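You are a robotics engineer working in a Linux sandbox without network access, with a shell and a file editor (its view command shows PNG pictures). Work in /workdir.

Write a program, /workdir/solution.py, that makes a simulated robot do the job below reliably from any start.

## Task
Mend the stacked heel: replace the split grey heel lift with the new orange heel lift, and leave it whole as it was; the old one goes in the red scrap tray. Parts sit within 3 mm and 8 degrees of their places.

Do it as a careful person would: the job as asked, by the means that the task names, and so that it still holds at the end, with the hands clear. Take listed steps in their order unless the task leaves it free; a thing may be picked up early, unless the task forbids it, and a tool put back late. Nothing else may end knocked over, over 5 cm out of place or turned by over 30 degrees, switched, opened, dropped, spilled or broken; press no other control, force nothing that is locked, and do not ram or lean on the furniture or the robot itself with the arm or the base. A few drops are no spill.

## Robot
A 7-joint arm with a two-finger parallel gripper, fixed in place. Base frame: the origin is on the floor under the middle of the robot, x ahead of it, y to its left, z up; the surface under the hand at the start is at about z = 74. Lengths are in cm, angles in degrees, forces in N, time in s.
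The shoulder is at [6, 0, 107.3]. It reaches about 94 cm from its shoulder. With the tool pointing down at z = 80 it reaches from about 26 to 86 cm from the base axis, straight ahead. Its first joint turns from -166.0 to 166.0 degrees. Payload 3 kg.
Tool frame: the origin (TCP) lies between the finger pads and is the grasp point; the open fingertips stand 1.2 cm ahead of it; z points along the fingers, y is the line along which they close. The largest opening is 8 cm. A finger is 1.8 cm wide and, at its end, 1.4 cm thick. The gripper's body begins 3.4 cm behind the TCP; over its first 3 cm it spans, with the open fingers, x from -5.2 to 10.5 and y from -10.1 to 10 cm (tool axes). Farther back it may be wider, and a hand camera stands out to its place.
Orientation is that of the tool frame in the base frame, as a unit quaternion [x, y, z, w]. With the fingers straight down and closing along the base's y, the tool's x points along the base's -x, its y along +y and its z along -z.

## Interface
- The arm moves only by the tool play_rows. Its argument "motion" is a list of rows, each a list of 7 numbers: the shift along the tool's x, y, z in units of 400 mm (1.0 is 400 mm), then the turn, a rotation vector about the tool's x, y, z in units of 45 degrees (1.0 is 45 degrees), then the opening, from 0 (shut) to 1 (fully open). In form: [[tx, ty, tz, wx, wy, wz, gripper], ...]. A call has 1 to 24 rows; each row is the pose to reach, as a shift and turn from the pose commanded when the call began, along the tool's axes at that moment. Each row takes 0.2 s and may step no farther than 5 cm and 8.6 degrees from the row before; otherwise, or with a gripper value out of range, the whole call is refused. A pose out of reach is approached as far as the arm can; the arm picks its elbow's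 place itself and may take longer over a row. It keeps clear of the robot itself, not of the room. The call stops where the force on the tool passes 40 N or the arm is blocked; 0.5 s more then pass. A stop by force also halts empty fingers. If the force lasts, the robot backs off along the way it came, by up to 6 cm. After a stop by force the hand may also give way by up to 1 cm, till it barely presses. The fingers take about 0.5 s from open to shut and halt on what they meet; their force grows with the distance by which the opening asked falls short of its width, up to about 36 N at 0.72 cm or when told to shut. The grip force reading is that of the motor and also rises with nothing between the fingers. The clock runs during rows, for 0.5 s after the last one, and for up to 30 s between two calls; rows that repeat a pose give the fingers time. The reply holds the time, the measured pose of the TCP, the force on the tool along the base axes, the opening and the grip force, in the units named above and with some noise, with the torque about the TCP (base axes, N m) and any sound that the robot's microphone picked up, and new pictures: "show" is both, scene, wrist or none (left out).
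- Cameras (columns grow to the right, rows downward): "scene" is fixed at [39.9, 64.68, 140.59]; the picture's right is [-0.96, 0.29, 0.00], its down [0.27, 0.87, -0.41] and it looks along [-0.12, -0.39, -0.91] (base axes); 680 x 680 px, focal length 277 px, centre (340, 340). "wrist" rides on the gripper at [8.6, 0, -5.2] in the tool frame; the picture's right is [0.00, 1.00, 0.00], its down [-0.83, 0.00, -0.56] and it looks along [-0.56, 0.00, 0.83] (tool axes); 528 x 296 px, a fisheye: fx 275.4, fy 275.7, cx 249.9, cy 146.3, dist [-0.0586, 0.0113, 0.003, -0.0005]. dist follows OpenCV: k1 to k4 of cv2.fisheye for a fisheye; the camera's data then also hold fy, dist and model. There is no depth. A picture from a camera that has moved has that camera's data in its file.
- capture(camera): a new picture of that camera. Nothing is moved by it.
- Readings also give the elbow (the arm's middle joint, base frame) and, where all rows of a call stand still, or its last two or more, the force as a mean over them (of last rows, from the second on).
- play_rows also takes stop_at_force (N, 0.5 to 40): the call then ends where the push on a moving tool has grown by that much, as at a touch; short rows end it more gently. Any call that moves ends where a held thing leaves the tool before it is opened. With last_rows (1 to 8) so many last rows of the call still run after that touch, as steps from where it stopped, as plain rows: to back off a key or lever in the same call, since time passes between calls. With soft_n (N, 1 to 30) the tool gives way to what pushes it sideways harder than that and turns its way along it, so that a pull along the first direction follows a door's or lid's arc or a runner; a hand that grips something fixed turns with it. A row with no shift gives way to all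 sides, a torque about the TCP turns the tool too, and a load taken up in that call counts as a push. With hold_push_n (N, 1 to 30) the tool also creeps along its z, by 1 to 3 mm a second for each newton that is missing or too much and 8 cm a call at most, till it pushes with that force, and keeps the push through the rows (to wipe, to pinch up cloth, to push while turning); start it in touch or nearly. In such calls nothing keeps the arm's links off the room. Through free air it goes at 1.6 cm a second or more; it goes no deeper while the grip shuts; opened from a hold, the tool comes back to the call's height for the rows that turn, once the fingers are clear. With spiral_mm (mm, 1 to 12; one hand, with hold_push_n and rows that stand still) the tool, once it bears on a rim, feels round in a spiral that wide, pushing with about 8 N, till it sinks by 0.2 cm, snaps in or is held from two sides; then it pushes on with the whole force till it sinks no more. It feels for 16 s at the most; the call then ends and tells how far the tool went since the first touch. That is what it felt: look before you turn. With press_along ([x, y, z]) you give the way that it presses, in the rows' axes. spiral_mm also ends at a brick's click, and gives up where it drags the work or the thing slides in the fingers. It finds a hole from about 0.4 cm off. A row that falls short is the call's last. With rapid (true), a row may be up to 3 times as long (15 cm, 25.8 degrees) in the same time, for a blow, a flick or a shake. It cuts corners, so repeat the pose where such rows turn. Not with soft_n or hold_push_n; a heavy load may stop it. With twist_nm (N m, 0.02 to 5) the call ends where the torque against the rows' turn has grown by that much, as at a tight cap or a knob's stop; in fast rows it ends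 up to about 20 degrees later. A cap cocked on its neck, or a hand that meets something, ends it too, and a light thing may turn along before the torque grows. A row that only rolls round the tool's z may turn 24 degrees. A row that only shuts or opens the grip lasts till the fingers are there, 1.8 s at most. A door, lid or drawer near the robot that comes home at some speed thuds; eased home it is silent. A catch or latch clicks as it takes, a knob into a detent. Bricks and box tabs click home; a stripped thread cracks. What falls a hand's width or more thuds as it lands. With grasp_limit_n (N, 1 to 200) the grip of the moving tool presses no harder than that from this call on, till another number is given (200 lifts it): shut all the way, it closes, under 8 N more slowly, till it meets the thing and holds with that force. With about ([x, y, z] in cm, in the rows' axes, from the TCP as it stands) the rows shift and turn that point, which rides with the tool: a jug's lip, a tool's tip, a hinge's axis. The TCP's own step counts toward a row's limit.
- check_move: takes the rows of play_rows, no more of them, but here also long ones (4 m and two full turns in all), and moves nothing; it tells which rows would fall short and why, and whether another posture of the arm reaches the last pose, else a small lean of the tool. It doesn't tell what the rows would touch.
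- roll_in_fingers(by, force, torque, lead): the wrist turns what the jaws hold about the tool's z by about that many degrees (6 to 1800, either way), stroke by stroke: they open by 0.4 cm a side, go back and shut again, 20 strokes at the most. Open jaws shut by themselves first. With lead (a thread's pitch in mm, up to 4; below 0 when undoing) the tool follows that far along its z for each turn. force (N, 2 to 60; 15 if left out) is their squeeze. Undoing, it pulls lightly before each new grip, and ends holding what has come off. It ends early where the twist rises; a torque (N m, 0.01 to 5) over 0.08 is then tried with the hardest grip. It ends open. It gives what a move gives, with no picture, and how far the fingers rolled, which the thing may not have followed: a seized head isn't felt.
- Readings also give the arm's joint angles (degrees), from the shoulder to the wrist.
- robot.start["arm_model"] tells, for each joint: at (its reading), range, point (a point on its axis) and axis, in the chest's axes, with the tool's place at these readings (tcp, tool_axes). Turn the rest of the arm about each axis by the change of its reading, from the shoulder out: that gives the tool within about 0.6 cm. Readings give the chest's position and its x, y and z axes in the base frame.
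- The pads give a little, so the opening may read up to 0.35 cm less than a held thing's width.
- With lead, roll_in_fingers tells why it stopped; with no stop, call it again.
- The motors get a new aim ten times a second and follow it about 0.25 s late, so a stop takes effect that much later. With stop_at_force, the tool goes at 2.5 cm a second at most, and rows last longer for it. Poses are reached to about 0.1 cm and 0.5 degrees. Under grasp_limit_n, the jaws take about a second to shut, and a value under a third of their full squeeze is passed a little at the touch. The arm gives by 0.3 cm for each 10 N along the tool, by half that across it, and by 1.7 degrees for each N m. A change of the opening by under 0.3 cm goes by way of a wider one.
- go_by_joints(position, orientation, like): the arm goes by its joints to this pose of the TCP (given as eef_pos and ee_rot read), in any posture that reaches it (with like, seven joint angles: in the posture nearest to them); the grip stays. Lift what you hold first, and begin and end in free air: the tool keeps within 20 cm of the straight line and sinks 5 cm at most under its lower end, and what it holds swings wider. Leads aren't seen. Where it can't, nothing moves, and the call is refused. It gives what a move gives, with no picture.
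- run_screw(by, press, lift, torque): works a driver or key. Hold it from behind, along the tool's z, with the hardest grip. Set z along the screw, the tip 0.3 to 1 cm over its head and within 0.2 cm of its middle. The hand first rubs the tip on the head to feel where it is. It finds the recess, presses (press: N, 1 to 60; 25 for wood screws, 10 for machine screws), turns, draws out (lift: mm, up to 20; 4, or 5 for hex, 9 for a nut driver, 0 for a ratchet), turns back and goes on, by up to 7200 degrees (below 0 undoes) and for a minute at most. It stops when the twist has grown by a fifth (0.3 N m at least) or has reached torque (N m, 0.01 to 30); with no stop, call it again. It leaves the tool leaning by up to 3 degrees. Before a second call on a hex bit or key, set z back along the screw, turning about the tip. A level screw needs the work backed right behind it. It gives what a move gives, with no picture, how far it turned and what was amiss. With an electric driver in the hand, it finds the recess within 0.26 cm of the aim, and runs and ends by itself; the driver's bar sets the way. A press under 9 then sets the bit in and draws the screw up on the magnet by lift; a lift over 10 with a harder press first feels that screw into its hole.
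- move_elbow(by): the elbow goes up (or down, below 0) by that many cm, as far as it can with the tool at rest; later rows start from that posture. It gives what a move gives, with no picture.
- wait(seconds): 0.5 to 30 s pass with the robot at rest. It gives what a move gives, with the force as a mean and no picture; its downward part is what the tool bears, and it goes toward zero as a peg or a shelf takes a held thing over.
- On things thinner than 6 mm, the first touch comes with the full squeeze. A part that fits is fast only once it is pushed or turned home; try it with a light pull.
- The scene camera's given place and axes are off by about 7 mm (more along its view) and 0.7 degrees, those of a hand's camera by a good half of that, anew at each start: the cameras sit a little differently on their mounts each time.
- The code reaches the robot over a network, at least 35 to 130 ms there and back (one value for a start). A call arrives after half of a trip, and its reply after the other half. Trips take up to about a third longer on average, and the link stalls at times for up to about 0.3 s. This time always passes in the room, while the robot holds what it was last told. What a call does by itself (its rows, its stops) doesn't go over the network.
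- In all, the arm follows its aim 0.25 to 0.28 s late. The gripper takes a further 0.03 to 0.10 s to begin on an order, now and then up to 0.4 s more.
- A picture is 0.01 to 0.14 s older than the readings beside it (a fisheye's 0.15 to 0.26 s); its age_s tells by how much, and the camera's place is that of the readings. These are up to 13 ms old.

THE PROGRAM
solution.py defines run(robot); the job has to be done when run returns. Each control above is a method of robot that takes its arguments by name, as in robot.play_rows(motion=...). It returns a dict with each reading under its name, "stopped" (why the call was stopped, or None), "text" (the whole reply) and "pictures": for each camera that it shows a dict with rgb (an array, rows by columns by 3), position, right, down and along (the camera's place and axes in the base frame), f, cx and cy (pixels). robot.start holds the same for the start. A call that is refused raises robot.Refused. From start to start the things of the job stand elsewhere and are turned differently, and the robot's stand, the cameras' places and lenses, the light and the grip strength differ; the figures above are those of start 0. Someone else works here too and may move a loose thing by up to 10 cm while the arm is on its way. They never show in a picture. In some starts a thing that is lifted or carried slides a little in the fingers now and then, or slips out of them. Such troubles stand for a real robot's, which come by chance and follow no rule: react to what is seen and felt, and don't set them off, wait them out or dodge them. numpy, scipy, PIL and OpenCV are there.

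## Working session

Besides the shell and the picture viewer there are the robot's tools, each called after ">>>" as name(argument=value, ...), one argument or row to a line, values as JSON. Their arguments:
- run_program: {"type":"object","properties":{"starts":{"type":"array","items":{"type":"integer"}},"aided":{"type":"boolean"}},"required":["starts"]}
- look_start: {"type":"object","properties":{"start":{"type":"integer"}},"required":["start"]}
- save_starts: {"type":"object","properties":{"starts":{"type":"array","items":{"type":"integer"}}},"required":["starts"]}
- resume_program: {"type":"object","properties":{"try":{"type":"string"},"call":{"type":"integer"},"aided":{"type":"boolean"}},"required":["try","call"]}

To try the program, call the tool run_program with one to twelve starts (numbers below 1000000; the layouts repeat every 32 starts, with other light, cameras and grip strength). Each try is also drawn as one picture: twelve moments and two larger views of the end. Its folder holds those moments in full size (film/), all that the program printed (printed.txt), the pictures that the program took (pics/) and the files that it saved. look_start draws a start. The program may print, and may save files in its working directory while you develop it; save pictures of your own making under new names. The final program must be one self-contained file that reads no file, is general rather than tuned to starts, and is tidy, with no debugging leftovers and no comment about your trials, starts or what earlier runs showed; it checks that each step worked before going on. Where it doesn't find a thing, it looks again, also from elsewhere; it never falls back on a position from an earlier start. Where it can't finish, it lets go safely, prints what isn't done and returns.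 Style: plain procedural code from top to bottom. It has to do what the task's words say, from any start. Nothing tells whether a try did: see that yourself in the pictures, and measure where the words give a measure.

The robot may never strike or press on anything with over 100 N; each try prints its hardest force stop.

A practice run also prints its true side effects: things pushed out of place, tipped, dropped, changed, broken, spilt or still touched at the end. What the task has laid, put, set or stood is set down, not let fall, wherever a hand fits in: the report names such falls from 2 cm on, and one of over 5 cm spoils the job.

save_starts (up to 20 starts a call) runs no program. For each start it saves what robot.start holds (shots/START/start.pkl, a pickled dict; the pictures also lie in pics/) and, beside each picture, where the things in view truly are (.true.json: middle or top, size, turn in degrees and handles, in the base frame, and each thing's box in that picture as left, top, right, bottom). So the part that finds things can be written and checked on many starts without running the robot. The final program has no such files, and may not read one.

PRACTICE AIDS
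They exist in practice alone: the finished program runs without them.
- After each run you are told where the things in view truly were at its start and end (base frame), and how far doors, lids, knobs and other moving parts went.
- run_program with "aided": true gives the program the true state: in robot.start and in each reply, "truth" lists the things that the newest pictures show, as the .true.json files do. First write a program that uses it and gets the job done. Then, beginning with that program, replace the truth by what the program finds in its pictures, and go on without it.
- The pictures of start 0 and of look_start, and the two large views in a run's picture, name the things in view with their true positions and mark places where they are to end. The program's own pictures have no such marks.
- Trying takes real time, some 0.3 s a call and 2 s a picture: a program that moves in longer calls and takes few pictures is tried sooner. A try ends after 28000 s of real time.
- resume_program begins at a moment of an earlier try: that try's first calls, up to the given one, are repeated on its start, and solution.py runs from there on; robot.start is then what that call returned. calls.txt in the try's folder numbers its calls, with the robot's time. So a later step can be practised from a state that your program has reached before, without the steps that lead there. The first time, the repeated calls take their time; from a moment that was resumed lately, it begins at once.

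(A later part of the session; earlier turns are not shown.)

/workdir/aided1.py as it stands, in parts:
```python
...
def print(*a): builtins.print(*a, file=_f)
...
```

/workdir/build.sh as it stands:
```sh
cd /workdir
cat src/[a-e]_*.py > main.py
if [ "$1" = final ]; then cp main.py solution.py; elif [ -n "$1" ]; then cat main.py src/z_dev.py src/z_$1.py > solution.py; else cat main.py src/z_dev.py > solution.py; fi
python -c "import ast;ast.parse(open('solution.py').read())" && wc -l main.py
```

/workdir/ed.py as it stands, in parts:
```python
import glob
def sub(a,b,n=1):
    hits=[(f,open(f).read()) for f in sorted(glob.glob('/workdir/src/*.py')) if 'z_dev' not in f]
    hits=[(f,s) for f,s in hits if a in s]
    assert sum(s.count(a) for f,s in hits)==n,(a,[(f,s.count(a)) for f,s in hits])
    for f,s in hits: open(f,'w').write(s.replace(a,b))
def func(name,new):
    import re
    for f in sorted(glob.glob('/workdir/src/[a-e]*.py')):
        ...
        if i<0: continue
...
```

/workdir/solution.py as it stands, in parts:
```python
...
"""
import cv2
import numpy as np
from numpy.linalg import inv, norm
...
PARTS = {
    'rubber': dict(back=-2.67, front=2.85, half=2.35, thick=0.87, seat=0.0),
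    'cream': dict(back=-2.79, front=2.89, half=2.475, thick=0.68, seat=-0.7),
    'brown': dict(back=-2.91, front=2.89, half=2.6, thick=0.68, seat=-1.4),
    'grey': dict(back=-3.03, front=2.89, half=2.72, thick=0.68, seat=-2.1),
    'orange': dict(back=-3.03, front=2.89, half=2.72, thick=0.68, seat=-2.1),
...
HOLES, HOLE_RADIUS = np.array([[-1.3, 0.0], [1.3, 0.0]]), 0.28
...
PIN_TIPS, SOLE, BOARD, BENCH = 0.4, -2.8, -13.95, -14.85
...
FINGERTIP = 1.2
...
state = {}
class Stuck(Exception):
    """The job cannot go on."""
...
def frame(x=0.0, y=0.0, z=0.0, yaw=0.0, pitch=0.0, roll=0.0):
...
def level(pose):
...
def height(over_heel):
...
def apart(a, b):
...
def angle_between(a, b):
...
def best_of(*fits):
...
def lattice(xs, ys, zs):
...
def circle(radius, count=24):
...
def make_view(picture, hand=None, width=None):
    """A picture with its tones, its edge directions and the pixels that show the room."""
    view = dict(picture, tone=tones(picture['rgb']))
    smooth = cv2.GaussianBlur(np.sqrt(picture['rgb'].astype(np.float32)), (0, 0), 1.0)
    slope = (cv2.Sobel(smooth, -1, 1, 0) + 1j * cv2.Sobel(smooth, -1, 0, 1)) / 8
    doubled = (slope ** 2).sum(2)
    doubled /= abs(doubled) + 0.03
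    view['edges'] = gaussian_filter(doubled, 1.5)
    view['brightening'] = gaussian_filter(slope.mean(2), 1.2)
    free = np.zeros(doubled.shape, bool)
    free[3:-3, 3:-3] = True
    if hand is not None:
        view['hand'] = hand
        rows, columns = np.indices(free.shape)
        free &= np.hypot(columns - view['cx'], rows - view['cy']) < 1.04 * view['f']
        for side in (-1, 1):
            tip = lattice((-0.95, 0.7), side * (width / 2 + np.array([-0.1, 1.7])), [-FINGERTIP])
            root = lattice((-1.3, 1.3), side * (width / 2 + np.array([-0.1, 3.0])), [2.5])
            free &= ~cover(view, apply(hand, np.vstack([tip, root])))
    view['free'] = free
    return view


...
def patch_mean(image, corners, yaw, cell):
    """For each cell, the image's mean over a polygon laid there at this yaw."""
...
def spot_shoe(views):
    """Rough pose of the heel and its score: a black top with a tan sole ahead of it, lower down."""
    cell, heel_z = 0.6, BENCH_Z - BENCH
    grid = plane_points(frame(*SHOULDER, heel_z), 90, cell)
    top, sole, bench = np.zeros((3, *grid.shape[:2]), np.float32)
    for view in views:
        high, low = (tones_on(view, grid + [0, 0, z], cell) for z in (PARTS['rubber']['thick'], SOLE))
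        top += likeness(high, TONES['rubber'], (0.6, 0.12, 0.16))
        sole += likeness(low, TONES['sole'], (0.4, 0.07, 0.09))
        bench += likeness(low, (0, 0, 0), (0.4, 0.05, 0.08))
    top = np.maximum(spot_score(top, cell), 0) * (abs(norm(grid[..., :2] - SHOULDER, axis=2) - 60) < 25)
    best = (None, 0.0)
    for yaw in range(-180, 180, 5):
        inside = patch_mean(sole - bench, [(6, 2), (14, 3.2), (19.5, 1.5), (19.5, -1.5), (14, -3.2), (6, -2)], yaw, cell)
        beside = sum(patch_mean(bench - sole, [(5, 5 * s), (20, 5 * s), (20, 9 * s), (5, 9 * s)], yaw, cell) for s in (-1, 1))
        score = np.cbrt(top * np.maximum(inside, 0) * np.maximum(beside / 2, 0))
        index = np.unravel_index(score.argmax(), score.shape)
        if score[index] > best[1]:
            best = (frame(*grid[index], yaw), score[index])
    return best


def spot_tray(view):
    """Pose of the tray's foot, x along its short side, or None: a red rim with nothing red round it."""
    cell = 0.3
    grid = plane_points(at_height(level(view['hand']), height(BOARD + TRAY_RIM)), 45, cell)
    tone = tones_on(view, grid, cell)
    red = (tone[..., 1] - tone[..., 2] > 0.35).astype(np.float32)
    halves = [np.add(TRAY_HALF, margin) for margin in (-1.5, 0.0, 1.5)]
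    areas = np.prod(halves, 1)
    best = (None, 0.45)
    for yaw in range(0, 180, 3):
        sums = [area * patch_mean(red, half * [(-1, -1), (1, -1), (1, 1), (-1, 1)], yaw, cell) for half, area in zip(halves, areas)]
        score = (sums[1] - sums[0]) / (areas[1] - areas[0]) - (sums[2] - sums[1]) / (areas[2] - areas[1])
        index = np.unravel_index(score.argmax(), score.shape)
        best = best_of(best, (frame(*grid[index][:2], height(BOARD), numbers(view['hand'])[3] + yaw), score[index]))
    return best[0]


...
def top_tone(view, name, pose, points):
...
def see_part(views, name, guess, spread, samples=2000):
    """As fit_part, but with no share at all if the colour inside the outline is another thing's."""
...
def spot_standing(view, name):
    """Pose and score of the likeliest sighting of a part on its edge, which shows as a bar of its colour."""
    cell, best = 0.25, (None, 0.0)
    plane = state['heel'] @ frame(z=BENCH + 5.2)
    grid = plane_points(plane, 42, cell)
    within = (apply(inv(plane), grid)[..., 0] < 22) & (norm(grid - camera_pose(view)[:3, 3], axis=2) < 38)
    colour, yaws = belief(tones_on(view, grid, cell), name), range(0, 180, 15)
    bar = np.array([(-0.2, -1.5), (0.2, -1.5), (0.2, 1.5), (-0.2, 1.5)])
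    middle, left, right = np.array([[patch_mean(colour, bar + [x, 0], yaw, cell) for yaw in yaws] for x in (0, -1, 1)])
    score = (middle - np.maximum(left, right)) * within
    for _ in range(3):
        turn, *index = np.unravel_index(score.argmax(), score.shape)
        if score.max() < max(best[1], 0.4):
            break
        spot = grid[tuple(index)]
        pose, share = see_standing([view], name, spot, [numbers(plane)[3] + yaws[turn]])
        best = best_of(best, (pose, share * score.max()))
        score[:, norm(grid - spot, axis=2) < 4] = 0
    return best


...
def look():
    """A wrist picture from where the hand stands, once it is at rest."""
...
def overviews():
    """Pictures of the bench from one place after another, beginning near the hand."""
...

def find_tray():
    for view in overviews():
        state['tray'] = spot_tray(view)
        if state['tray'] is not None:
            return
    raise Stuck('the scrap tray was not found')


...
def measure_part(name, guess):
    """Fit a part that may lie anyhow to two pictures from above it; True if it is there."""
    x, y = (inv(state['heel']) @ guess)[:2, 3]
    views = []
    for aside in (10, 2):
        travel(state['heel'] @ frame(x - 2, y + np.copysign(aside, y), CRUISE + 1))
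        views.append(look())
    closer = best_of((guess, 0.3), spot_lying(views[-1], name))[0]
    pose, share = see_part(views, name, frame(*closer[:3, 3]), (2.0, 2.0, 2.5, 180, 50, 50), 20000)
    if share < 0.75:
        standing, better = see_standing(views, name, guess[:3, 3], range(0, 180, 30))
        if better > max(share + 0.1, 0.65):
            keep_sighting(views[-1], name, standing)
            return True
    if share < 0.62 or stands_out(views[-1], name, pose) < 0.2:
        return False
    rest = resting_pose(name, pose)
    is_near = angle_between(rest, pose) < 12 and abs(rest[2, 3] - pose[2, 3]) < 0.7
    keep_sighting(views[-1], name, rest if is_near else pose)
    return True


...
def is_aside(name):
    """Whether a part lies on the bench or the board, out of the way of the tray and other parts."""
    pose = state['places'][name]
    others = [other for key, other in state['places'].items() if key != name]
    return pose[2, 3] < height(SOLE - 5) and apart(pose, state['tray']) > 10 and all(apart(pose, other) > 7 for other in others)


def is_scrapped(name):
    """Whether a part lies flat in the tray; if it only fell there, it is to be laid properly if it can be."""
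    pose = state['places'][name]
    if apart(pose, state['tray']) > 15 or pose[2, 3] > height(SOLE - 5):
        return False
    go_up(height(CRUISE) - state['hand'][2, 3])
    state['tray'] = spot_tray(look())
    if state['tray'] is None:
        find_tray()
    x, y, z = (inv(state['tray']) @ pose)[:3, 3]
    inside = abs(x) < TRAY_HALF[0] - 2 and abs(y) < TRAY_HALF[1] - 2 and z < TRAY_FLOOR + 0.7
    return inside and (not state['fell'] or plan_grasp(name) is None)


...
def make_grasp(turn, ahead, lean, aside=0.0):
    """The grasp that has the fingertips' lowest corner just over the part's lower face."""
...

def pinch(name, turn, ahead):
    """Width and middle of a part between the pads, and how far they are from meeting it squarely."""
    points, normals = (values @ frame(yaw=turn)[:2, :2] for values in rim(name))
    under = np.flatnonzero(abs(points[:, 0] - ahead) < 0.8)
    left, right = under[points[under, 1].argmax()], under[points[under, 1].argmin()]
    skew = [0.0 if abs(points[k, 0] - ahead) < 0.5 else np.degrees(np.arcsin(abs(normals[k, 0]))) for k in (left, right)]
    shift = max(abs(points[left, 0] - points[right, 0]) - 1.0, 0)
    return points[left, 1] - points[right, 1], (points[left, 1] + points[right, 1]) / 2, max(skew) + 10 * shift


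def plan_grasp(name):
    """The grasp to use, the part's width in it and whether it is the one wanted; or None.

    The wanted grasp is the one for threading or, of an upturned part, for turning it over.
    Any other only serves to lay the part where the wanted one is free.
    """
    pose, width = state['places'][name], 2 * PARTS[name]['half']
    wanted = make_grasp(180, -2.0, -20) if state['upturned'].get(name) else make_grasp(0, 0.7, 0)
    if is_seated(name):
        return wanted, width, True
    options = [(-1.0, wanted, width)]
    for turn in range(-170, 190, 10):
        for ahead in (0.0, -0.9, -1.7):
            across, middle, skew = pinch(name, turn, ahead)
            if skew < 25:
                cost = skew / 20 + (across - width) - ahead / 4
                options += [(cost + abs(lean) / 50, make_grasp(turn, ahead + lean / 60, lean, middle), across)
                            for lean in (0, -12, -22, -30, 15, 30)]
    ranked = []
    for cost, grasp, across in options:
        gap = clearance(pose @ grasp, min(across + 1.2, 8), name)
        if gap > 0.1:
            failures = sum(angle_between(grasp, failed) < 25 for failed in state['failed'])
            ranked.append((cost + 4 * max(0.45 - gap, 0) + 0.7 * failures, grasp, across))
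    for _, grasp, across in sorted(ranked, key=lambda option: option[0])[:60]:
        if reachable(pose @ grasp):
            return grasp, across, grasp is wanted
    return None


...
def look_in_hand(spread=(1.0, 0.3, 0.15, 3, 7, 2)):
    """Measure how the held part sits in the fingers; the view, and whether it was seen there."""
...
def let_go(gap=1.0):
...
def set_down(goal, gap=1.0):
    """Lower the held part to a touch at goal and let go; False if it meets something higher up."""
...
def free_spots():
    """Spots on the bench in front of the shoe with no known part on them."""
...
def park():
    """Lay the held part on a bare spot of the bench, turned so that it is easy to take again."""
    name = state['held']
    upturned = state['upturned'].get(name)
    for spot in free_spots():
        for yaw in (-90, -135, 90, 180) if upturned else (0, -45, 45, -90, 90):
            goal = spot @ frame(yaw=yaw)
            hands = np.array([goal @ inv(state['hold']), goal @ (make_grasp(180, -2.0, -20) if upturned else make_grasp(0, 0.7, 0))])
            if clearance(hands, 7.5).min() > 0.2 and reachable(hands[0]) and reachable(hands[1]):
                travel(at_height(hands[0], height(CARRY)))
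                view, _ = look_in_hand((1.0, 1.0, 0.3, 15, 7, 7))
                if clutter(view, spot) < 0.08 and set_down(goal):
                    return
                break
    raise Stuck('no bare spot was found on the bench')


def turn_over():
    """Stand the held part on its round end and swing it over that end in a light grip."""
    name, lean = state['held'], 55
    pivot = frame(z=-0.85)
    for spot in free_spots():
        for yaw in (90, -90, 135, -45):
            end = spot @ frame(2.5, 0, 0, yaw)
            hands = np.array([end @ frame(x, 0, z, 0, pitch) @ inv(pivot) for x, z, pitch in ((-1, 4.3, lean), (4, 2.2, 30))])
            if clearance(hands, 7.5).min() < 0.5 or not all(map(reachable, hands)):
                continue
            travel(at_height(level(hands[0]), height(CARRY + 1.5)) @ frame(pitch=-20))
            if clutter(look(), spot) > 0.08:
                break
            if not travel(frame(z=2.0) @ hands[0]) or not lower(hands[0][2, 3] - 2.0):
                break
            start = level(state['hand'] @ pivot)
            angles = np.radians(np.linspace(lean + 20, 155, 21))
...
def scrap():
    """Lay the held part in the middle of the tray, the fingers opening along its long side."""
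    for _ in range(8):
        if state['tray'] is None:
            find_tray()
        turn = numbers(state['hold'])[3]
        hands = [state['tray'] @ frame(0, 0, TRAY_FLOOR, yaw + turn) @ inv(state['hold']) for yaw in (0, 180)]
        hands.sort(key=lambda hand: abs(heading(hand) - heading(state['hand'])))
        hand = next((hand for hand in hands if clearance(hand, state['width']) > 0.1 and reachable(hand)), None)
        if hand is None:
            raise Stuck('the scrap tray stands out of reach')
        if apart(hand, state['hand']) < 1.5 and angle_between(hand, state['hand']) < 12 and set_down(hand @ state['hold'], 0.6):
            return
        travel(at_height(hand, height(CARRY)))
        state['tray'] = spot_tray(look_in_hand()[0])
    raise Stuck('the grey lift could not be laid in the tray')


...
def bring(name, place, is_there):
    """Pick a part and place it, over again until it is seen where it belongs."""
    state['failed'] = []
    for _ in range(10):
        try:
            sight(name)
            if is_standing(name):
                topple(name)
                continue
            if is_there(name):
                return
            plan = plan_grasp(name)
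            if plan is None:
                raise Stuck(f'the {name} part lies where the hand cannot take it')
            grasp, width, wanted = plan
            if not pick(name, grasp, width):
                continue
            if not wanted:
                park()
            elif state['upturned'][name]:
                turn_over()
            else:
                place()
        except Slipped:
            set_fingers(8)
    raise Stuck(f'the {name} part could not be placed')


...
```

View /workdir/v/a.png

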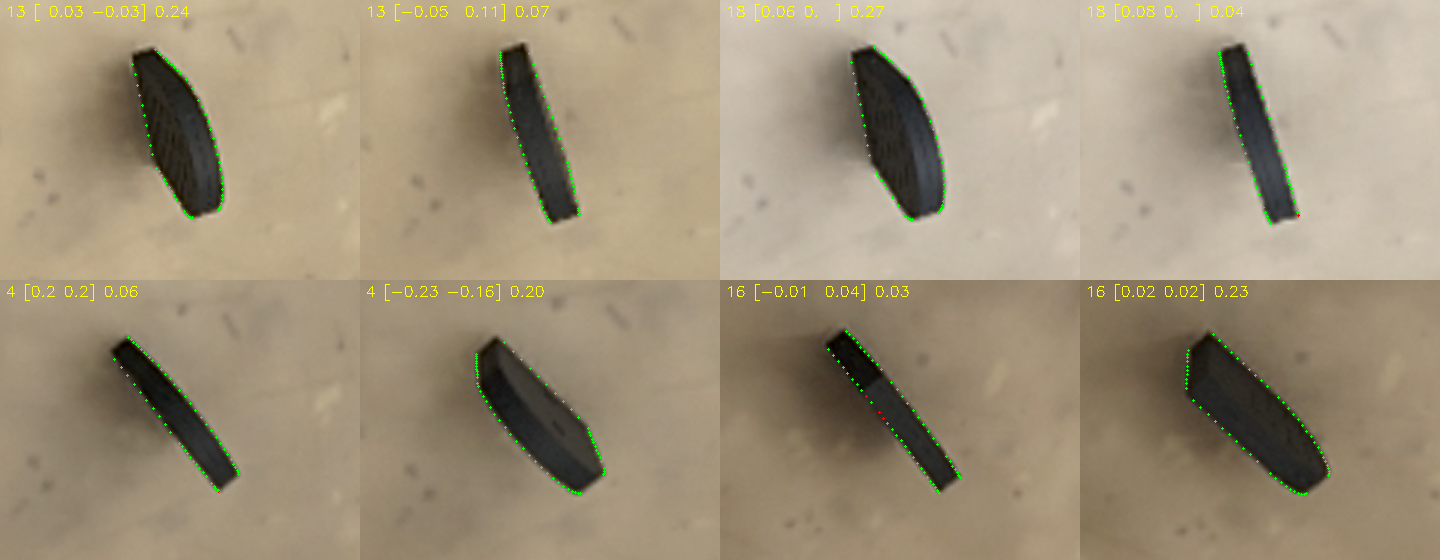

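```bash
cd /workdir && cat > /tmp/e.py <<'EOF'
from ed import *
sub("see_part(views, name, frame(*closer[:3, 3]), (2.0","see_part(views, name, level(closer), (2.0")
sub("best = best_of(best, (pose, share * score.max()))","best = best_of(best, (frame(*pose[:3, 3]), share * score.max()))")
sub('"""Pose and score of the likeliest sighting of a part on its edge, which','"""Place and score of the likeliest sighting of a part on its edge, which')
sub('''    for side in (-1, 1):
        points += [lattice((-0.9, 0, 0.9), side * (width / 2 + np.array([0, 0.75, 1.5])), [0.45 - FINGERTIP]),
                   lattice((-0.9, 0.9), [side * (width / 2 + 2.7)], [2.2])]
''','''    across = np.linspace(-0.9, 0.9, 7)
    for side in (-1, 1):
        points += [lattice(across, side * (width / 2 + np.linspace(0, 1.5, 6)), [0.45 - FINGERTIP]),
                   lattice(across, side * (width / 2 + np.array([1.8, 2.1])), [0.9]),
                   lattice((-0.9, 0.9), [side * (width / 2 + 2.7)], [2.2])]
''')
sub('''    state['failed'] = []
    for _ in range(10):''','''    state['failed'] = []
    for _ in range(15):''')
EOF
PYTHONPATH=. python /tmp/e.py; sh build.sh final; awk 'length>120{print FILENAME":"FNR": "length": "$0}' src/[a-e]*.py; python - <<'EOF'
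import ast,re
s=open('/workdir/solution.py').read(); t=ast.parse(s)
names=[n.name for n in t.body if isinstance(n,(ast.FunctionDef,ast.ClassDef))]+[x.id for n in t.body if isinstance(n,ast.Assign) for y in n.targets for x in ast.walk(y) if isinstance(x,ast.Name)]+[a.asname or a.name for n in t.body if isinstance(n,(ast.Import,ast.ImportFrom)) for a in n.names]
print('unused',[n for n in names if len(re.findall(r'\b'+n+r'\b',s))<2])
for f in t.body:
    if isinstance(f,ast.FunctionDef):
        st={x.id for x in ast.walk(f) if isinstance(x,ast.Name) and isinstance(x.ctx,ast.Store)}|{a.arg for a in f.args.args}; ld={x.id for x in ast.walk(f) if isinstance(x,ast.Name) and isinstance(x.ctx,ast.Load)}
        if st-ld-{'_'}: print(f.name,'unused',st-ld-{'_'})
        if st&set(names): print(f.name,'shadows',st&set(names))
EOF
```

```text
1148 main.py
src/a_head.py:38: 124: SHOE = [(-3.3, -1.6, 3.0, 1.6, 0.9), (-2.4, -2.9, 3.0, 2.9, 0.9), (3.0, -2.9, 9.0, 2.9, SOLE), (9.0, -3.9, 21.3, 3.9, SOLE)]
src/b_vision.py:129: 121:         inside = patch_mean(sole - bench, [(6, 2), (14, 3.2), (19.5, 1.5), (19.5, -1.5), (14, -3.2), (6, -2)], yaw, cell)
src/b_vision.py:130: 126:         beside = sum(patch_mean(bench - sole, [(5, 5 * s), (20, 5 * s), (20, 9 * s), (5, 9 * s)], yaw, cell) for s in (-1, 1))
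src/c_fit.py:11: 132:         sums = [area * patch_mean(red, half * [(-1, -1), (1, -1), (1, 1), (-1, 1)], yaw, cell) for half, area in zip(halves, areas)]
src/c_fit.py:168: 123:     return all(top_tone(view, name, pose, hole + circle(0.1))[0] < top_tone(view, name, pose, hole + circle(0.65))[0] - 0.2
src/c_fit.py:199: 121:             pose, share = see_part([view], name, frame(*grid[index][:2], height(foot)), (1.5, 1.5, 1.2, 180, 0, 0), 6000)
src/c_fit.py:201: 124:                 pose, share = best_of((pose, share + 0.05), see_part([view], name, pose, (1.0, 1.0, 1.2, 12, 25, 25), 6000))
src/e_job.py:28: 123:     for stand in ((-4, 0, 15, 0), (3, 0, 10, 0), (0, 6, 7, 0), (0, 0, 5, 50), (0, 0, 5, 0), (0, 0, 5, -50), (0, -6, 7, 0)):
src/e_job.py:189: 128:     return pose[2, 3] < height(SOLE - 5) and apart(pose, state['tray']) > 10 and all(apart(pose, other) > 7 for other in others)
src/e_job.py:219: 121:     skew = [0.0 if abs(points[k, 0] - ahead) < 0.5 else np.degrees(np.arcsin(abs(normals[k, 0]))) for k in (left, right)]
src/e_job.py:370: 133:             hands = np.array([goal @ inv(state['hold']), goal @ (make_grasp(180, -2.0, -20) if upturned else make_grasp(0, 0.7, 0))])
src/e_job.py:387: 126:             hands = np.array([end @ frame(x, 0, z, 0, pitch) @ inv(pivot) for x, z, pitch in ((-1, 4.3, lean), (4, 2.2, 30))])
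src/e_job.py:422: 128:         if apart(hand, state['hand']) < 1.5 and angle_between(hand, state['hand']) < 12 and set_down(hand @ state['hold'], 0.6):
unused []
```

```bash
cd /workdir && cat > /tmp/e.py <<'EOF'
from ed import *
sub("import cv2\nimport numpy","from itertools import chain\n\nimport cv2\nimport numpy")
sub("(-2.4, -2.9, 3.0, 2.9, 0.9), (3.0, -2.9","(-2.4, -2.9, 3.0, 2.9, 0.9),\n        (3.0, -2.9")
sub('''    best = (None, 0.0)
    for yaw in range(-180, 180, 5):
        inside = patch_mean(sole - bench, [(6, 2), (14, 3.2), (19.5, 1.5), (19.5, -1.5), (14, -3.2), (6, -2)], yaw, cell)
        beside = sum(patch_mean(bench - sole, [(5, 5 * s), (20, 5 * s), (20, 9 * s), (5, 9 * s)], yaw, cell) for s in (-1, 1))
''','''    tread = [(6, 2), (14, 3.2), (19.5, 1.5), (19.5, -1.5), (14, -3.2), (6, -2)]
    strip = np.array([(5, 5), (20, 5), (20, 9), (5, 9)])
    best = (None, 0.0)
    for yaw in range(-180, 180, 5):
        inside = patch_mean(sole - bench, tread, yaw, cell)
        beside = sum(patch_mean(bench - sole, strip * [1, side], yaw, cell) for side in (-1, 1))
''')
sub('''    areas = np.prod(halves, 1)
''','''    areas, corners = np.prod(halves, 1), [(-1, -1), (1, -1), (1, 1), (-1, 1)]
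''')
sub("half * [(-1, -1), (1, -1), (1, 1), (-1, 1)], yaw","half * corners, yaw")
sub('''    return all(top_tone(view, name, pose, hole + circle(0.1))[0] < top_tone(view, name, pose, hole + circle(0.65))[0] - 0.2
               for hole in HOLES)
''','''    middles, rings = (np.array([top_tone(view, name, pose, hole + circle(radius))[0] for hole in HOLES])
                      for radius in (0.1, 0.65))
    return all(middles < rings - 0.2)
''')
sub('''            pose, share = see_part([view], name, frame(*grid[index][:2], height(foot)), (1.5, 1.5, 1.2, 180, 0, 0), 6000)
            if 0 < share < 0.8:
                pose, share = best_of((pose, share + 0.05), see_part([view], name, pose, (1.0, 1.0, 1.2, 12, 25, 25), 6000))
''','''            guess = frame(*grid[index][:2], height(foot))
            pose, share = see_part([view], name, guess, (1.5, 1.5, 1.2, 180, 0, 0), 6000)
            if 0 < share < 0.8:
                tilted = see_part([view], name, pose, (1.0, 1.0, 1.2, 12, 25, 25), 6000)
                pose, share = best_of((pose, share + 0.05), tilted)
''')
sub("(0, 0, 5, 50), (0, 0, 5, 0), (0, 0, 5, -50), (0, -6, 7, 0)):","(0, 0, 5, 50),\n                  (0, 0, 5, 0), (0, 0, 5, -50), (0, -6, 7, 0)):")
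sub('''    others = [other for key, other in state['places'].items() if key != name]
    return pose[2, 3] < height(SOLE - 5) and apart(pose, state['tray']) > 10 and all(apart(pose, other) > 7 for other in others)
''','''    alone = all(apart(pose, other) > 7 for key, other in state['places'].items() if key != name)
    return pose[2, 3] < height(SOLE - 5) and apart(pose, state['tray']) > 10 and alone
''')
sub('''    skew = [0.0 if abs(points[k, 0] - ahead) < 0.5 else np.degrees(np.arcsin(abs(normals[k, 0]))) for k in (left, right)]
''','''    skew = [np.degrees(np.arcsin(abs(normals[k, 0]))) * (abs(points[k, 0] - ahead) >= 0.5) for k in (left, right)]
''')
sub('''def pinch(name''','''def wanted_grasp(name):
    """The grasp for threading a part or, if it is upturned, for turning it over."""
    return make_grasp(180, -2.0, -20) if state['upturned'].get(name) else make_grasp(0, 0.7, 0)


def pinch(name''')
sub('''    The wanted grasp is the one for threading or, of an upturned part, for turning it over.
    Any other only serves to lay the part where the wanted one is free.
    """
    pose, width = state['places'][name], 2 * PARTS[name]['half']
    wanted = make_grasp(180, -2.0, -20) if state['upturned'].get(name) else make_grasp(0, 0.7, 0)
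''','''    Any other grasp only serves to lay the part where the wanted one is free.
    """
    pose, width, wanted = state['places'][name], 2 * PARTS[name]['half'], wanted_grasp(name)
''')
sub('''    upturned = state['upturned'].get(name)
    for spot in free_spots():
        for yaw in (-90, -135, 90, 180) if upturned else (0, -45, 45, -90, 90):
            goal = spot @ frame(yaw=yaw)
            hands = np.array([goal @ inv(state['hold']), goal @ (make_grasp(180, -2.0, -20) if upturned else make_grasp(0, 0.7, 0))])
''','''    for spot in free_spots():
        for yaw in (-90, -135, 90, 180) if state['upturned'][name] else (0, -45, 45, -90, 90):
            goal = spot @ frame(yaw=yaw)
            hands = goal @ np.array([inv(state['hold']), wanted_grasp(name)])
''')
sub('''            end = spot @ frame(2.5, 0, 0, yaw)
            hands = np.array([end @ frame(x, 0, z, 0, pitch) @ inv(pivot) for x, z, pitch in ((-1, 4.3, lean), (4, 2.2, 30))])
''','''            ends = np.array([frame(-1, 0, 4.3, 0, lean), frame(4, 0, 2.2, 0, 30)])
            hands = spot @ frame(2.5, 0, 0, yaw) @ ends @ inv(pivot)
''')
func('find_tray','''def find_tray(*views):
    """Find the tray in the given pictures, or else in new ones from other places."""
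    for view in chain(views, overviews()):
        tray = spot_tray(view)
        if tray is not None:
            state['tray'] = tray
            return
    raise Stuck('the scrap tray was not found')
''')
sub('''    state['tray'] = spot_tray(look())
    if state['tray'] is None:
        find_tray()
''','''    find_tray(look())
''')
sub('''        if state['tray'] is None:
            find_tray()
        turn =''','''        turn =''')
sub('''        if apart(hand, state['hand']) < 1.5 and angle_between(hand, state['hand']) < 12 and set_down(hand @ state['hold'], 0.6):
            return
''','''        is_over = apart(hand, state['hand']) < 1.5 and angle_between(hand, state['hand']) < 12
        if is_over and set_down(hand @ state['hold'], 0.6):
            return
''')
sub("        state['tray'] = spot_tray(look_in_hand()[0])\n","        find_tray(look_in_hand()[0])\n")
EOF
PYTHONPATH=. python /tmp/e.py; sh build.sh final; awk 'length>120{print FILENAME":"FNR": "length": "$0}' src/[a-e]*.py; sed -n '/^def scrap/,$p' solution.py
```

```text
1158 main.py
def scrap():
    """Lay the held part in the middle of the tray, the fingers opening along its long side."""
    for _ in range(8):
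        turn = numbers(state['hold'])[3]
        hands = [state['tray'] @ frame(0, 0, TRAY_FLOOR, yaw + turn) @ inv(state['hold']) for yaw in (0, 180)]
        hands.sort(key=lambda hand: abs(heading(hand) - heading(state['hand'])))
        hand = next((hand for hand in hands if clearance(hand, state['width']) > 0.1 and reachable(hand)), None)
        if hand is None:
            raise Stuck('the scrap tray stands out of reach')
        is_over = apart(hand, state['hand']) < 1.5 and angle_between(hand, state['hand']) < 12
        if is_over and set_down(hand @ state['hold'], 0.6):
            return
        travel(at_height(hand, height(CARRY)))
        find_tray(look_in_hand()[0])
    raise Stuck('the grey lift could not be laid in the tray')


def thread():
    """Slide the held part down the pins to its seat and let go; park it if it will not go."""
    name = state['held']
    above = state['heel'] @ frame(z=PIN_TIPS + 0.5)
    for nudge in ((0, 0), (0, 0), (0.2, 0), (-0.2, 0), (0, 0.2), (0, -0.2)):
        travel(frame(z=0.7) @ above @ inv(state['hold']))
        if not look_in_hand()[1] and not look_in_hand((1.5, 1.0, 0.5, 15, 15, 7))[1]:
            break
        settle(above @ frame(*nudge) @ inv(state['hold']))
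        goal_z = state['hand'][2, 3] + seat(name)[2, 3] - held_pose()[2, 3]
        for force in (6, 10):
            lower(goal_z - 0.7, force, 0.25, soft_n=2)
            short = state['hand'][2, 3] - goal_z
            if short < (0.4 if name != 'rubber' else 0.22 if state['latched'] or force == 10 else 0):
                return let_go()
            if held_pose()[2, 3] > height(PIN_TIPS - 0.2):
                break
        go_up(above[2, 3] - held_pose()[2, 3], 0.5)
    park()


# ---------------------------------------------------------------- the job

def bring(name, place, is_there):
    """Pick a part and place it, over again until it is seen where it belongs."""
    state['failed'] = []
    for _ in range(15):
        try:
            sight(name)
            if is_standing(name):
                topple(name)
                continue
            if is_there(name):
                return
            plan = plan_grasp(name)
            if plan is None:
                raise Stuck(f'the {name} part lies where the hand cannot take it')
            grasp, width, wanted = plan
            if not pick(name, grasp, width):
                continue
            if not wanted:
                park()
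            elif state['upturned'][name]:
                turn_over()
            else:
                place()
        except Slipped:
            set_fingers(8)
    raise Stuck(f'the {name} part could not be placed')


def stand_clear():
    """Set down whatever is held, open the fingers and lift the hand away."""
    try:
        if state['held']:
            try:
                park()
            except Stuck:
                lower(height(BENCH), step=0.4)
                let_go()
    except Slipped:
        set_fingers(8)
    if 'heel' in state:
        go_up(max(height(14) - state['hand'][2, 3], 0))


def run(robot):
    state.clear()
    state.update(robot=robot, held=None, fell=False, opening=1.0, latched=True, tray=None, places={}, upturned={})
    note(robot.start)
    state['mount'] = inv(state['hand']) @ given_pose(robot.start['pictures']['wrist'])
    to_do = ['take off the rubber, cream and brown parts', 'scrap the grey lift',
             'stack the orange, brown and cream lifts', 'put the rubber on and press it home']
    try:
        find_heel()
        measure_heel()
        find_tray()
        search('orange')
        for name in ('rubber', 'cream', 'brown'):
            state['places'][name] = seat(name)
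            bring(name, park, is_aside)
        to_do.pop(0)
        state['places']['grey'] = seat('grey')
        bring('grey', scrap, is_scrapped)
        to_do.pop(0)
        for name in ('orange', 'brown', 'cream'):
            bring(name, thread, is_seated)
            del state['places'][name]
        to_do.pop(0)
        bring('rubber', thread, is_home)
        print('The heel is mended and the split lift is in the scrap tray.')
    except (Stuck, robot.Refused) as reason:
        print(f'Stopped: {reason}. Not done: {"; ".join(to_do)}.')
    stand_clear()
```

```bash
cd /workdir && cat > /tmp/e.py <<'EOF'
from ed import *
sub('''            if short < (0.4 if name != 'rubber' else 0.22 if state['latched'] or force == 10 else 0):
                return let_go()
''','''            is_pressed = short < 0.22 and (state['latched'] or force == 10)
            if is_pressed or (short < 0.4 and name != 'rubber'):
                return let_go()
''')
EOF
PYTHONPATH=. python /tmp/e.py; sh build.sh final && grep -nE "truth|open\(|pickle|_log" solution.py; md5sum solution.py
```

```text
1159 main.py
16cbf5a97e433bb1cc0d6d407658c112  solution.py
```

>>> run_program(
  starts=[100,101,102,103,104,105,106,107,108,109,110,111],
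)

```text
start 100: the program ran to its end; ended at 383 s after 248 calls; force stops 0; side effects: none; picture: runs/019_start100/film.png
truly, at the start (base frame, cm): beige heel lift middle [44.0, 56.7, 86.3], turned 45.0 degrees; new orange heel lift middle [61.7, 50.4, 76.0], turned 45.0 degrees; brown heel lift middle [44.0, 56.8, 87.7], turned 45.0 degrees; cream heel lift middle [44.1, 56.8, 88.4], turned 45.0 degrees; rubber top piece middle [44.1, 56.9, 89.3], turned 45.0 degrees; split grey heel lift middle [44.0, 56.7, 87.0], turned 45.0 degrees; scrap top [70.9, 42.6, 75.3], turned -45.0 degrees; heeling stand middle [50.3, 63.1, 82.1], turned 45.0 degrees
truly, at the end (base frame, cm): beige heel lift middle [44.0, 56.6, 86.3], turned 45.0 degrees; new orange heel lift middle [44.0, 56.7, 87.0], turned 45.0 degrees; brown heel lift middle [44.0, 56.7, 87.7], turned 45.0 degrees; cream heel lift middle [44.1, 56.8, 88.4], turned 45.0 degrees; rubber top piece middle [44.1, 56.9, 89.3], turned 45.0 degrees; split grey heel lift middle [70.5, 42.7, 75.6], turned -45.0 degrees; scrap top [70.9, 42.6, 75.3], turned -45.0 degrees; heeling stand middle [50.3, 63.1, 82.1], turned 45.0 degrees; heel board middle [50.3, 63.1, 74.8], turned -45.0 degrees; red scrap tray middle [70.9, 42.6, 76.3], turned -45.0 degrees; heel leaflet middle [64.3, 89.0, 87.3], turned -47.0 degrees
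The heel is mended and the split lift is in the scrap tray.

start 101: the program ran to its end; ended at 383 s after 238 calls; force stops 0; side effects: none; picture: runs/019_start101/film.png
truly, at the start (base frame, cm): beige heel lift middle [33.4, 67.3, 86.3], turned 45.0 degrees; new orange heel lift middle [51.1, 61.0, 76.0], turned 45.0 degrees; brown heel lift middle [33.4, 67.4, 87.7], turned 45.0 degrees; cream heel lift middle [33.5, 67.4, 88.4], turned 45.0 degrees; rubber top piece middle [33.5, 67.5, 89.3], turned 45.0 degrees; split grey heel lift middle [33.4, 67.3, 87.0], turned 45.0 degrees; scrap top [60.2, 53.2, 75.3], turned -45.0 degrees
truly, at the end (base frame, cm): beige heel lift middle [33.4, 67.3, 86.3], turned 45.0 degrees; new orange heel lift middle [33.4, 67.4, 87.0], turned 45.0 degrees; brown heel lift middle [33.4, 67.4, 87.7], turned 45.0 degrees; cream heel lift middle [33.5, 67.5, 88.4], turned 45.0 degrees; rubber top piece middle [33.5, 67.5, 89.3], turned 45.0 degrees; split grey heel lift middle [60.2, 53.0, 75.6], turned -45.0 degrees; scrap top [60.3, 53.2, 75.3], turned -45.0 degrees; heeling stand middle [39.7, 73.7, 82.1], turned 45.0 degrees; heel board middle [39.7, 73.7, 74.8], turned -45.0 degrees; red scrap tray middle [60.3, 53.2, 76.3], turned -45.0 degrees; heel leaflet middle [62.2, 89.8, 87.3], turned -49.0 degrees
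The heel is mended and the split lift is in the scrap tray.

start 102: the program ran to its end; ended at 388 s after 236 calls; force stops 0; side effects: none; picture: runs/019_start102/film.png
truly, at the start (base frame, cm): beige heel lift middle [36.9, 63.8, 86.3], turned 45.0 degrees; new orange heel lift middle [54.6, 57.4, 76.0], turned 45.0 degrees; brown heel lift middle [37.0, 63.8, 87.7], turned 45.0 degrees; cream heel lift middle [37.0, 63.9, 88.4], turned 45.0 degrees; rubber top piece middle [37.1, 63.9, 89.3], turned 45.0 degrees; split grey heel lift middle [36.9, 63.8, 87.0], turned 45.0 degrees; scrap top [63.8, 49.6, 75.3], turned -45.0 degrees
truly, at the end (base frame, cm): beige heel lift middle [36.9, 63.8, 86.3], turned 45.0 degrees; new orange heel lift middle [36.9, 63.8, 87.0], turned 45.0 degrees; brown heel lift middle [37.1, 63.8, 87.7], turned 45.0 degrees; cream heel lift middle [37.0, 64.0, 88.4], turned 45.0 degrees; rubber top piece middle [37.1, 63.9, 89.3], turned 45.0 degrees; split grey heel lift middle [63.5, 49.7, 75.6], turned -45.0 degrees; scrap top [63.8, 49.7, 75.3], turned -45.0 degrees; heeling stand middle [43.3, 70.2, 82.1], turned 45.0 degrees; heel board middle [43.3, 70.1, 74.8], turned -45.0 degrees; heel leaflet middle [62.0, 89.3, 87.3], turned -43.0 degrees; red scrap tray middle [63.8, 49.7, 76.3], turned -45.0 degrees
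The heel is mended and the split lift is in the scrap tray.

start 103: the program ran to its end; ended at 400 s after 250 calls; force stops 0; side effects: none; picture: runs/019_start103/film.png
truly, at the start (base frame, cm): beige heel lift middle [40.4, 60.2, 86.3], turned 45.0 degrees; new orange heel lift middle [58.1, 53.9, 76.0], turned 45.0 degrees; brown heel lift middle [40.5, 60.3, 87.7], turned 45.0 degrees; cream heel lift middle [40.5, 60.4, 88.4], turned 45.0 degrees; rubber top piece middle [40.6, 60.4, 89.3], turned 45.0 degrees; split grey heel lift middle [40.4, 60.3, 87.0], turned 45.0 degrees; scrap top [67.3, 46.1, 75.3], turned -45.0 degrees
truly, at the end (base frame, cm): beige heel lift middle [40.4, 60.3, 86.3], turned 45.0 degrees; new orange heel lift middle [40.5, 60.3, 87.0], turned 45.0 degrees; brown heel lift middle [40.5, 60.4, 87.7], turned 45.0 degrees; cream heel lift middle [40.6, 60.3, 88.4], turned 45.0 degrees; rubber top piece middle [40.6, 60.4, 89.3], turned 45.0 degrees; split grey heel lift middle [66.9, 46.2, 75.6], turned -45.0 degrees; scrap top [67.3, 46.1, 75.3], turned -45.0 degrees; heeling stand middle [46.8, 66.6, 82.1], turned 45.0 degrees; heel board middle [46.8, 66.6, 74.8], turned -45.0 degrees; red scrap tray middle [67.3, 46.1, 76.3], turned -45.0 degrees; heel leaflet middle [63.8, 88.0, 87.3], turned -43.0 degrees
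The heel is mended and the split lift is in the scrap tray.

start 104: the program ran to its end; ended at 426 s after 259 calls; force stops 0; side effects: none; picture: runs/019_start104/film.png
truly, at the start (base frame, cm): beige heel lift middle [40.4, 60.2, 86.3], turned 45.0 degrees; new orange heel lift middle [58.1, 53.9, 76.0], turned 45.0 degrees; brown heel lift middle [40.5, 60.3, 87.7], turned 45.0 degrees; cream heel lift middle [40.5, 60.4, 88.4], turned 45.0 degrees; rubber top piece middle [40.6, 60.4, 89.3], turned 45.0 degrees; split grey heel lift middle [40.4, 60.3, 87.0], turned 45.0 degrees; scrap top [67.3, 46.1, 75.3], turned -45.0 degrees
truly, at the end (base frame, cm): beige heel lift middle [40.5, 60.2, 86.3], turned 45.0 degrees; new orange heel lift middle [40.5, 60.3, 87.0], turned 45.0 degrees; brown heel lift middle [40.6, 60.3, 87.7], turned 45.0 degrees; cream heel lift middle [40.5, 60.5, 88.4], turned 45.0 degrees; rubber top piece middle [40.6, 60.4, 89.3], turned 45.0 degrees; split grey heel lift middle [66.9, 46.2, 75.6], turned -45.0 degrees; scrap top [67.3, 46.1, 75.3], turned -45.0 degrees; heeling stand middle [46.8, 66.6, 82.1], turned 45.0 degrees; heel board middle [46.8, 66.6, 74.8], turned -45.0 degrees; red scrap tray middle [67.3, 46.1, 76.3], turned -45.0 degrees; heel leaflet middle [69.3, 83.5, 87.3], turned -43.0 degrees
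The heel is mended and the split lift is in the scrap tray.

start 105: the program ran to its end; ended at 390 s after 236 calls; force stops 0; side effects: none; picture: runs/019_start105/film.png
truly, at the start (base frame, cm): beige heel lift middle [40.4, 46.1, 86.3], turned 45.0 degrees; new orange heel lift middle [58.1, 39.8, 76.0], turned 45.0 degrees; brown heel lift middle [40.5, 46.2, 87.7], turned 45.0 degrees; cream heel lift middle [40.5, 46.2, 88.4], turned 45.0 degrees; rubber top piece middle [40.6, 46.2, 89.3], turned 45.0 degrees; split grey heel lift middle [40.5, 46.1, 87.0], turned 45.0 degrees; scrap top [67.3, 32.0, 75.3], turned -45.0 degrees
truly, at the end (base frame, cm): beige heel lift middle [40.5, 46.0, 86.3], turned 45.0 degrees; new orange heel lift middle [40.5, 46.2, 87.0], turned 45.0 degrees; brown heel lift middle [40.5, 46.2, 87.7], turned 45.0 degrees; cream heel lift middle [40.6, 46.2, 88.4], turned 45.0 degrees; rubber top piece middle [40.6, 46.2, 89.3], turned 45.0 degrees; split grey heel lift middle [66.9, 32.1, 75.6], turned -44.0 degrees; scrap top [67.4, 32.0, 75.3], turned -45.0 degrees; heeling stand middle [46.8, 52.5, 82.1], turned 45.0 degrees; heel board middle [46.8, 52.5, 74.8], turned -45.0 degrees; red scrap tray middle [67.4, 32.0, 76.3], turned -45.0 degrees; heel leaflet middle [69.6, 68.5, 87.3], turned -46.0 degrees
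The heel is mended and the split lift is in the scrap tray.

start 106: the program ran to its end; ended at 375 s after 224 calls; force stops 0; side effects: none; picture: runs/019_start106/film.png
truly, at the start (base frame, cm): beige heel lift middle [33.3, 67.3, 86.3], turned 45.0 degrees; new orange heel lift middle [51.1, 61.0, 76.0], turned 45.0 degrees; brown heel lift middle [33.4, 67.4, 87.7], turned 45.0 degrees; cream heel lift middle [33.5, 67.4, 88.4], turned 45.0 degrees; rubber top piece middle [33.5, 67.5, 89.3], turned 45.0 degrees; split grey heel lift middle [33.4, 67.3, 87.0], turned 45.0 degrees; scrap top [60.2, 53.2, 75.3], turned -45.0 degrees
truly, at the end (base frame, cm): beige heel lift middle [33.3, 67.4, 86.3], turned 45.0 degrees; new orange heel lift middle [33.5, 67.4, 87.0], turned 45.0 degrees; brown heel lift middle [33.4, 67.5, 87.7], turned 46.0 degrees; cream heel lift middle [33.5, 67.4, 88.4], turned 45.0 degrees; rubber top piece middle [33.5, 67.5, 89.3], turned 45.0 degrees; split grey heel lift middle [59.7, 53.3, 75.6], turned -44.0 degrees; scrap top [60.2, 53.2, 75.3], turned -45.0 degrees; heeling stand middle [39.7, 73.7, 82.1], turned 45.0 degrees; heel board middle [39.7, 73.7, 74.8], turned -45.0 degrees; heel leaflet middle [61.8, 89.6, 87.3], turned -44.0 degrees; red scrap tray middle [60.2, 53.2, 76.3], turned -45.0 degrees
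The heel is mended and the split lift is in the scrap tray.

start 107: the program ran to its end; ended at 35 s after 17 calls; force stops 0; side effects: none; picture: runs/019_start107/film.png
truly, at the start (base frame, cm): beige heel lift middle [40.4, 46.1, 86.3], turned 45.0 degrees; new orange heel lift middle [58.1, 39.8, 76.0], turned 45.0 degrees; brown heel lift middle [40.5, 46.2, 87.7], turned 45.0 degrees; cream heel lift middle [40.5, 46.2, 88.4], turned 45.0 degrees; rubber top piece middle [40.6, 46.2, 89.3], turned 45.0 degrees; split grey heel lift middle [40.5, 46.1, 87.0], turned 45.0 degrees; scrap top [67.3, 32.0, 75.3], turned -45.0 degrees
truly, at the end (base frame, cm): beige heel lift middle [40.4, 46.1, 86.3], turned 45.0 degrees; new orange heel lift middle [58.1, 39.8, 76.0], turned 45.0 degrees; brown heel lift middle [40.5, 46.2, 87.7], turned 45.0 degrees; cream heel lift middle [40.5, 46.2, 88.4], turned 45.0 degrees; rubber top piece middle [40.6, 46.2, 89.3], turned 45.0 degrees; split grey heel lift middle [40.5, 46.1, 87.0], turned 45.0 degrees; scrap top [67.3, 32.0, 75.3], turned -45.0 degrees; heeling stand middle [46.8, 52.5, 82.1], turned 45.0 degrees; heel board middle [46.8, 52.5, 74.8], turned -45.0 degrees; red scrap tray middle [67.3, 32.0, 76.3], turned -45.0 degrees; heel leaflet middle [62.6, 75.8, 87.3], turned -41.0 degrees
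Stopped: the rubber top piece was not seen well enough. Not done: take off the rubber, cream and brown parts; scrap the grey lift; stack the orange, brown and cream lifts; put the rubber on and press it home.

start 108: the program ran to its end; ended at 366 s after 228 calls; force stops 0; side effects: none; picture: runs/019_start108/film.png
truly, at the start (base frame, cm): beige heel lift middle [40.4, 60.2, 86.3], turned 45.0 degrees; new orange heel lift middle [58.1, 53.9, 76.0], turned 45.0 degrees; brown heel lift middle [40.5, 60.3, 87.7], turned 45.0 degrees; cream heel lift middle [40.5, 60.4, 88.4], turned 45.0 degrees; rubber top piece middle [40.6, 60.4, 89.3], turned 45.0 degrees; split grey heel lift middle [40.4, 60.3, 87.0], turned 45.0 degrees; scrap top [67.3, 46.1, 75.3], turned -45.0 degrees; heeling stand middle [46.8, 66.6, 82.1], turned 45.0 degrees
truly, at the end (base frame, cm): beige heel lift middle [40.4, 60.3, 86.3], turned 45.0 degrees; new orange heel lift middle [40.5, 60.3, 87.0], turned 45.0 degrees; brown heel lift middle [40.5, 60.4, 87.7], turned 45.0 degrees; cream heel lift middle [40.6, 60.4, 88.4], turned 45.0 degrees; rubber top piece middle [40.6, 60.4, 89.3], turned 45.0 degrees; split grey heel lift middle [66.9, 46.1, 75.6], turned -45.0 degrees; scrap top [67.3, 46.1, 75.3], turned -45.0 degrees; heeling stand middle [46.8, 66.6, 82.1], turned 45.0 degrees; heel board middle [46.8, 66.6, 74.8], turned -45.0 degrees; red scrap tray middle [67.3, 46.1, 76.3], turned -45.0 degrees; heel leaflet middle [61.1, 90.3, 87.3], turned -43.0 degrees
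The heel is mended and the split lift is in the scrap tray.

start 109: the program ran to its end; ended at 464 s after 293 calls; force stops 0; side effects: none; picture: runs/019_start109/film.png
truly, at the start (base frame, cm): beige heel lift middle [76.2, 24.0, 86.3], turned 0.0 degrees; new orange heel lift middle [84.2, 7.0, 76.0], turned 0.0 degrees; brown heel lift middle [76.3, 24.0, 87.7], turned 0.0 degrees; cream heel lift middle [76.4, 24.0, 88.4], turned 0.0 degrees; rubber top piece middle [76.4, 24.0, 89.3], turned 0.0 degrees; split grey heel lift middle [76.2, 24.0, 87.0], turned 0.0 degrees; scrap top [85.2, -5.0, 75.3], turned -90.0 degrees
truly, at the end (base frame, cm): beige heel lift middle [76.2, 24.0, 86.3], turned 0.0 degrees; new orange heel lift middle [76.2, 24.0, 87.0], turned 0.0 degrees; brown heel lift middle [76.3, 24.0, 87.7], turned 0.0 degrees; cream heel lift middle [76.4, 24.1, 88.4], turned 0.0 degrees; rubber top piece middle [76.4, 24.0, 89.3], turned 0.0 degrees; split grey heel lift middle [85.1, -4.7, 75.6], turned -90.0 degrees; scrap top [85.3, -5.1, 75.3], turned -90.0 degrees; heeling stand middle [85.2, 24.0, 82.1], turned 0.0 degrees; heel board middle [85.2, 24.0, 74.8], turned -90.0 degrees; red scrap tray middle [85.3, -5.1, 76.3], turned -90.0 degrees; heel leaflet middle [114.3, 16.4, 87.3], turned -91.0 degrees
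The heel is mended and the split lift is in the scrap tray.

start 110: the program ran to its end; ended at 543 s after 316 calls; force stops 0; side effects: none; picture: runs/019_start110/film.png
truly, at the start (base frame, cm): beige heel lift middle [76.2, 24.0, 86.3], turned 0.0 degrees; new orange heel lift middle [84.2, 7.0, 76.0], turned 0.0 degrees; brown heel lift middle [76.3, 24.0, 87.7], turned 0.0 degrees; cream heel lift middle [76.4, 24.0, 88.4], turned 0.0 degrees; rubber top piece middle [76.4, 24.0, 89.3], turned 0.0 degrees; split grey heel lift middle [76.2, 24.0, 87.0], turned 0.0 degrees; scrap top [85.2, -5.0, 75.3], turned -90.0 degrees
truly, at the end (base frame, cm): beige heel lift middle [76.2, 23.9, 86.3], turned 0.0 degrees; new orange heel lift middle [76.3, 23.9, 87.0], turned 0.0 degrees; brown heel lift middle [76.4, 24.1, 87.7], turned 0.0 degrees; cream heel lift middle [76.4, 23.9, 88.4], turned 0.0 degrees; rubber top piece middle [76.4, 24.0, 89.3], turned 0.0 degrees; split grey heel lift middle [85.0, -4.7, 75.6], turned -90.0 degrees; scrap top [85.2, -5.0, 75.3], turned -90.0 degrees; heeling stand middle [85.2, 24.0, 82.1], turned 0.0 degrees; heel board middle [85.2, 24.0, 74.8], turned -90.0 degrees; red scrap tray middle [85.2, -5.0, 76.3], turned -90.0 degrees; heel leaflet middle [113.4, 30.4, 87.3], turned -90.0 degrees
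The heel is mended and the split lift is in the scrap tray.

start 111: the program ran to its end; ended at 466 s after 277 calls; force stops 0; side effects: none; picture: runs/019_start111/film.png
truly, at the start (base frame, cm): beige heel lift middle [47.5, 53.2, 86.3], turned 45.0 degrees; new orange heel lift middle [65.2, 46.9, 76.0], turned 45.0 degrees; brown heel lift middle [47.6, 53.3, 87.7], turned 45.0 degrees; cream heel lift middle [47.6, 53.3, 88.4], turned 45.0 degrees; rubber top piece middle [47.6, 53.3, 89.3], turned 45.0 degrees; split grey heel lift middle [47.5, 53.2, 87.0], turned 45.0 degrees; scrap top [71.3, 39.8, 75.3], turned -49.0 degrees
truly, at the end (base frame, cm): beige heel lift middle [47.5, 53.1, 86.3], turned 45.0 degrees; new orange heel lift middle [47.6, 53.3, 87.0], turned 45.0 degrees; brown heel lift middle [47.6, 53.3, 87.7], turned 45.0 degrees; cream heel lift middle [47.6, 53.4, 88.4], turned 45.0 degrees; rubber top piece middle [47.6, 53.3, 89.3], turned 45.0 degrees; split grey heel lift middle [71.2, 40.1, 75.6], turned -54.0 degrees; scrap top [71.3, 39.8, 75.3], turned -49.0 degrees; heeling stand middle [53.9, 59.6, 82.1], turned 45.0 degrees; heel board middle [53.9, 59.6, 74.8], turned -45.0 degrees; red scrap tray middle [71.3, 39.8, 76.3], turned -49.0 degrees; heel leaflet middle [81.2, 70.3, 87.3], turned -48.0 degrees
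The heel is mended and the split lift is in the scrap tray.
```

```bash
cd /workdir && cp solution.py sol_019.py; ls runs/019_start107 runs/019_start107/pics; cut -c1-150 runs/019_start107/calls.txt; python - <<'EOF'
import cv2,glob,numpy as np
f=sorted(glob.glob('runs/019_start107/pics/*wrist.png')); ims=[cv2.imread(x) for x in f]
while len(ims)%3: ims.append(ims[0]*0)
cv2.imwrite('v/a.png',np.vstack([np.hstack(ims[i:i+3]) for i in range(0,len(ims),3)]))
EOF
cat $(ls runs/019_start107/pics/*wrist.json | tail -1)
```

```text
runs/019_start107:
calls.txt
film
film.png
pics
printed.txt
solution.py

runs/019_start107/pics:
000_scene.json
000_scene.png
000_wrist.json
000_wrist.png
003_wrist.json
003_wrist.png
005_wrist.json
005_wrist.png
008_wrist.json
008_wrist.png
011_wrist.json
011_wrist.png
013_wrist.json
013_wrist.png
016_wrist.json
016_wrist.png
018_wrist.json
018_wrist.png
021_wrist.json
021_wrist.png
1 6.0 s play_rows
2 6.8 s play_rows
3 10.8 s play_rows
4 11.5 s play_rows
5 13.9 s play_rows
6 14.6 s play_rows
7 16.9 s play_rows
8 17.7 s play_rows
9 20.7 s play_rows
10 21.5 s play_rows
11 24.5 s play_rows
12 25.3 s play_rows
13 28.1 s play_rows
14 28.9 s play_rows
15 32.0 s play_rows
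16 32.7 s play_rows
17 34.7 s play_rows
{"position": [37.16, 33.76, 100.92], "right": [-0.7116, 0.7026, 0.0041], "down": [0.5819, 0.586, 0.5639], "along": [0.3938, 0.4037, -0.8258], "f": 275.4, "cx": 249.9, "cy": 146.3, "fy": 275.7, "dist": [-0.0586, 0.0113, 0.003, -0.0005], "model": "fisheye", "age_s": 0.218}
```

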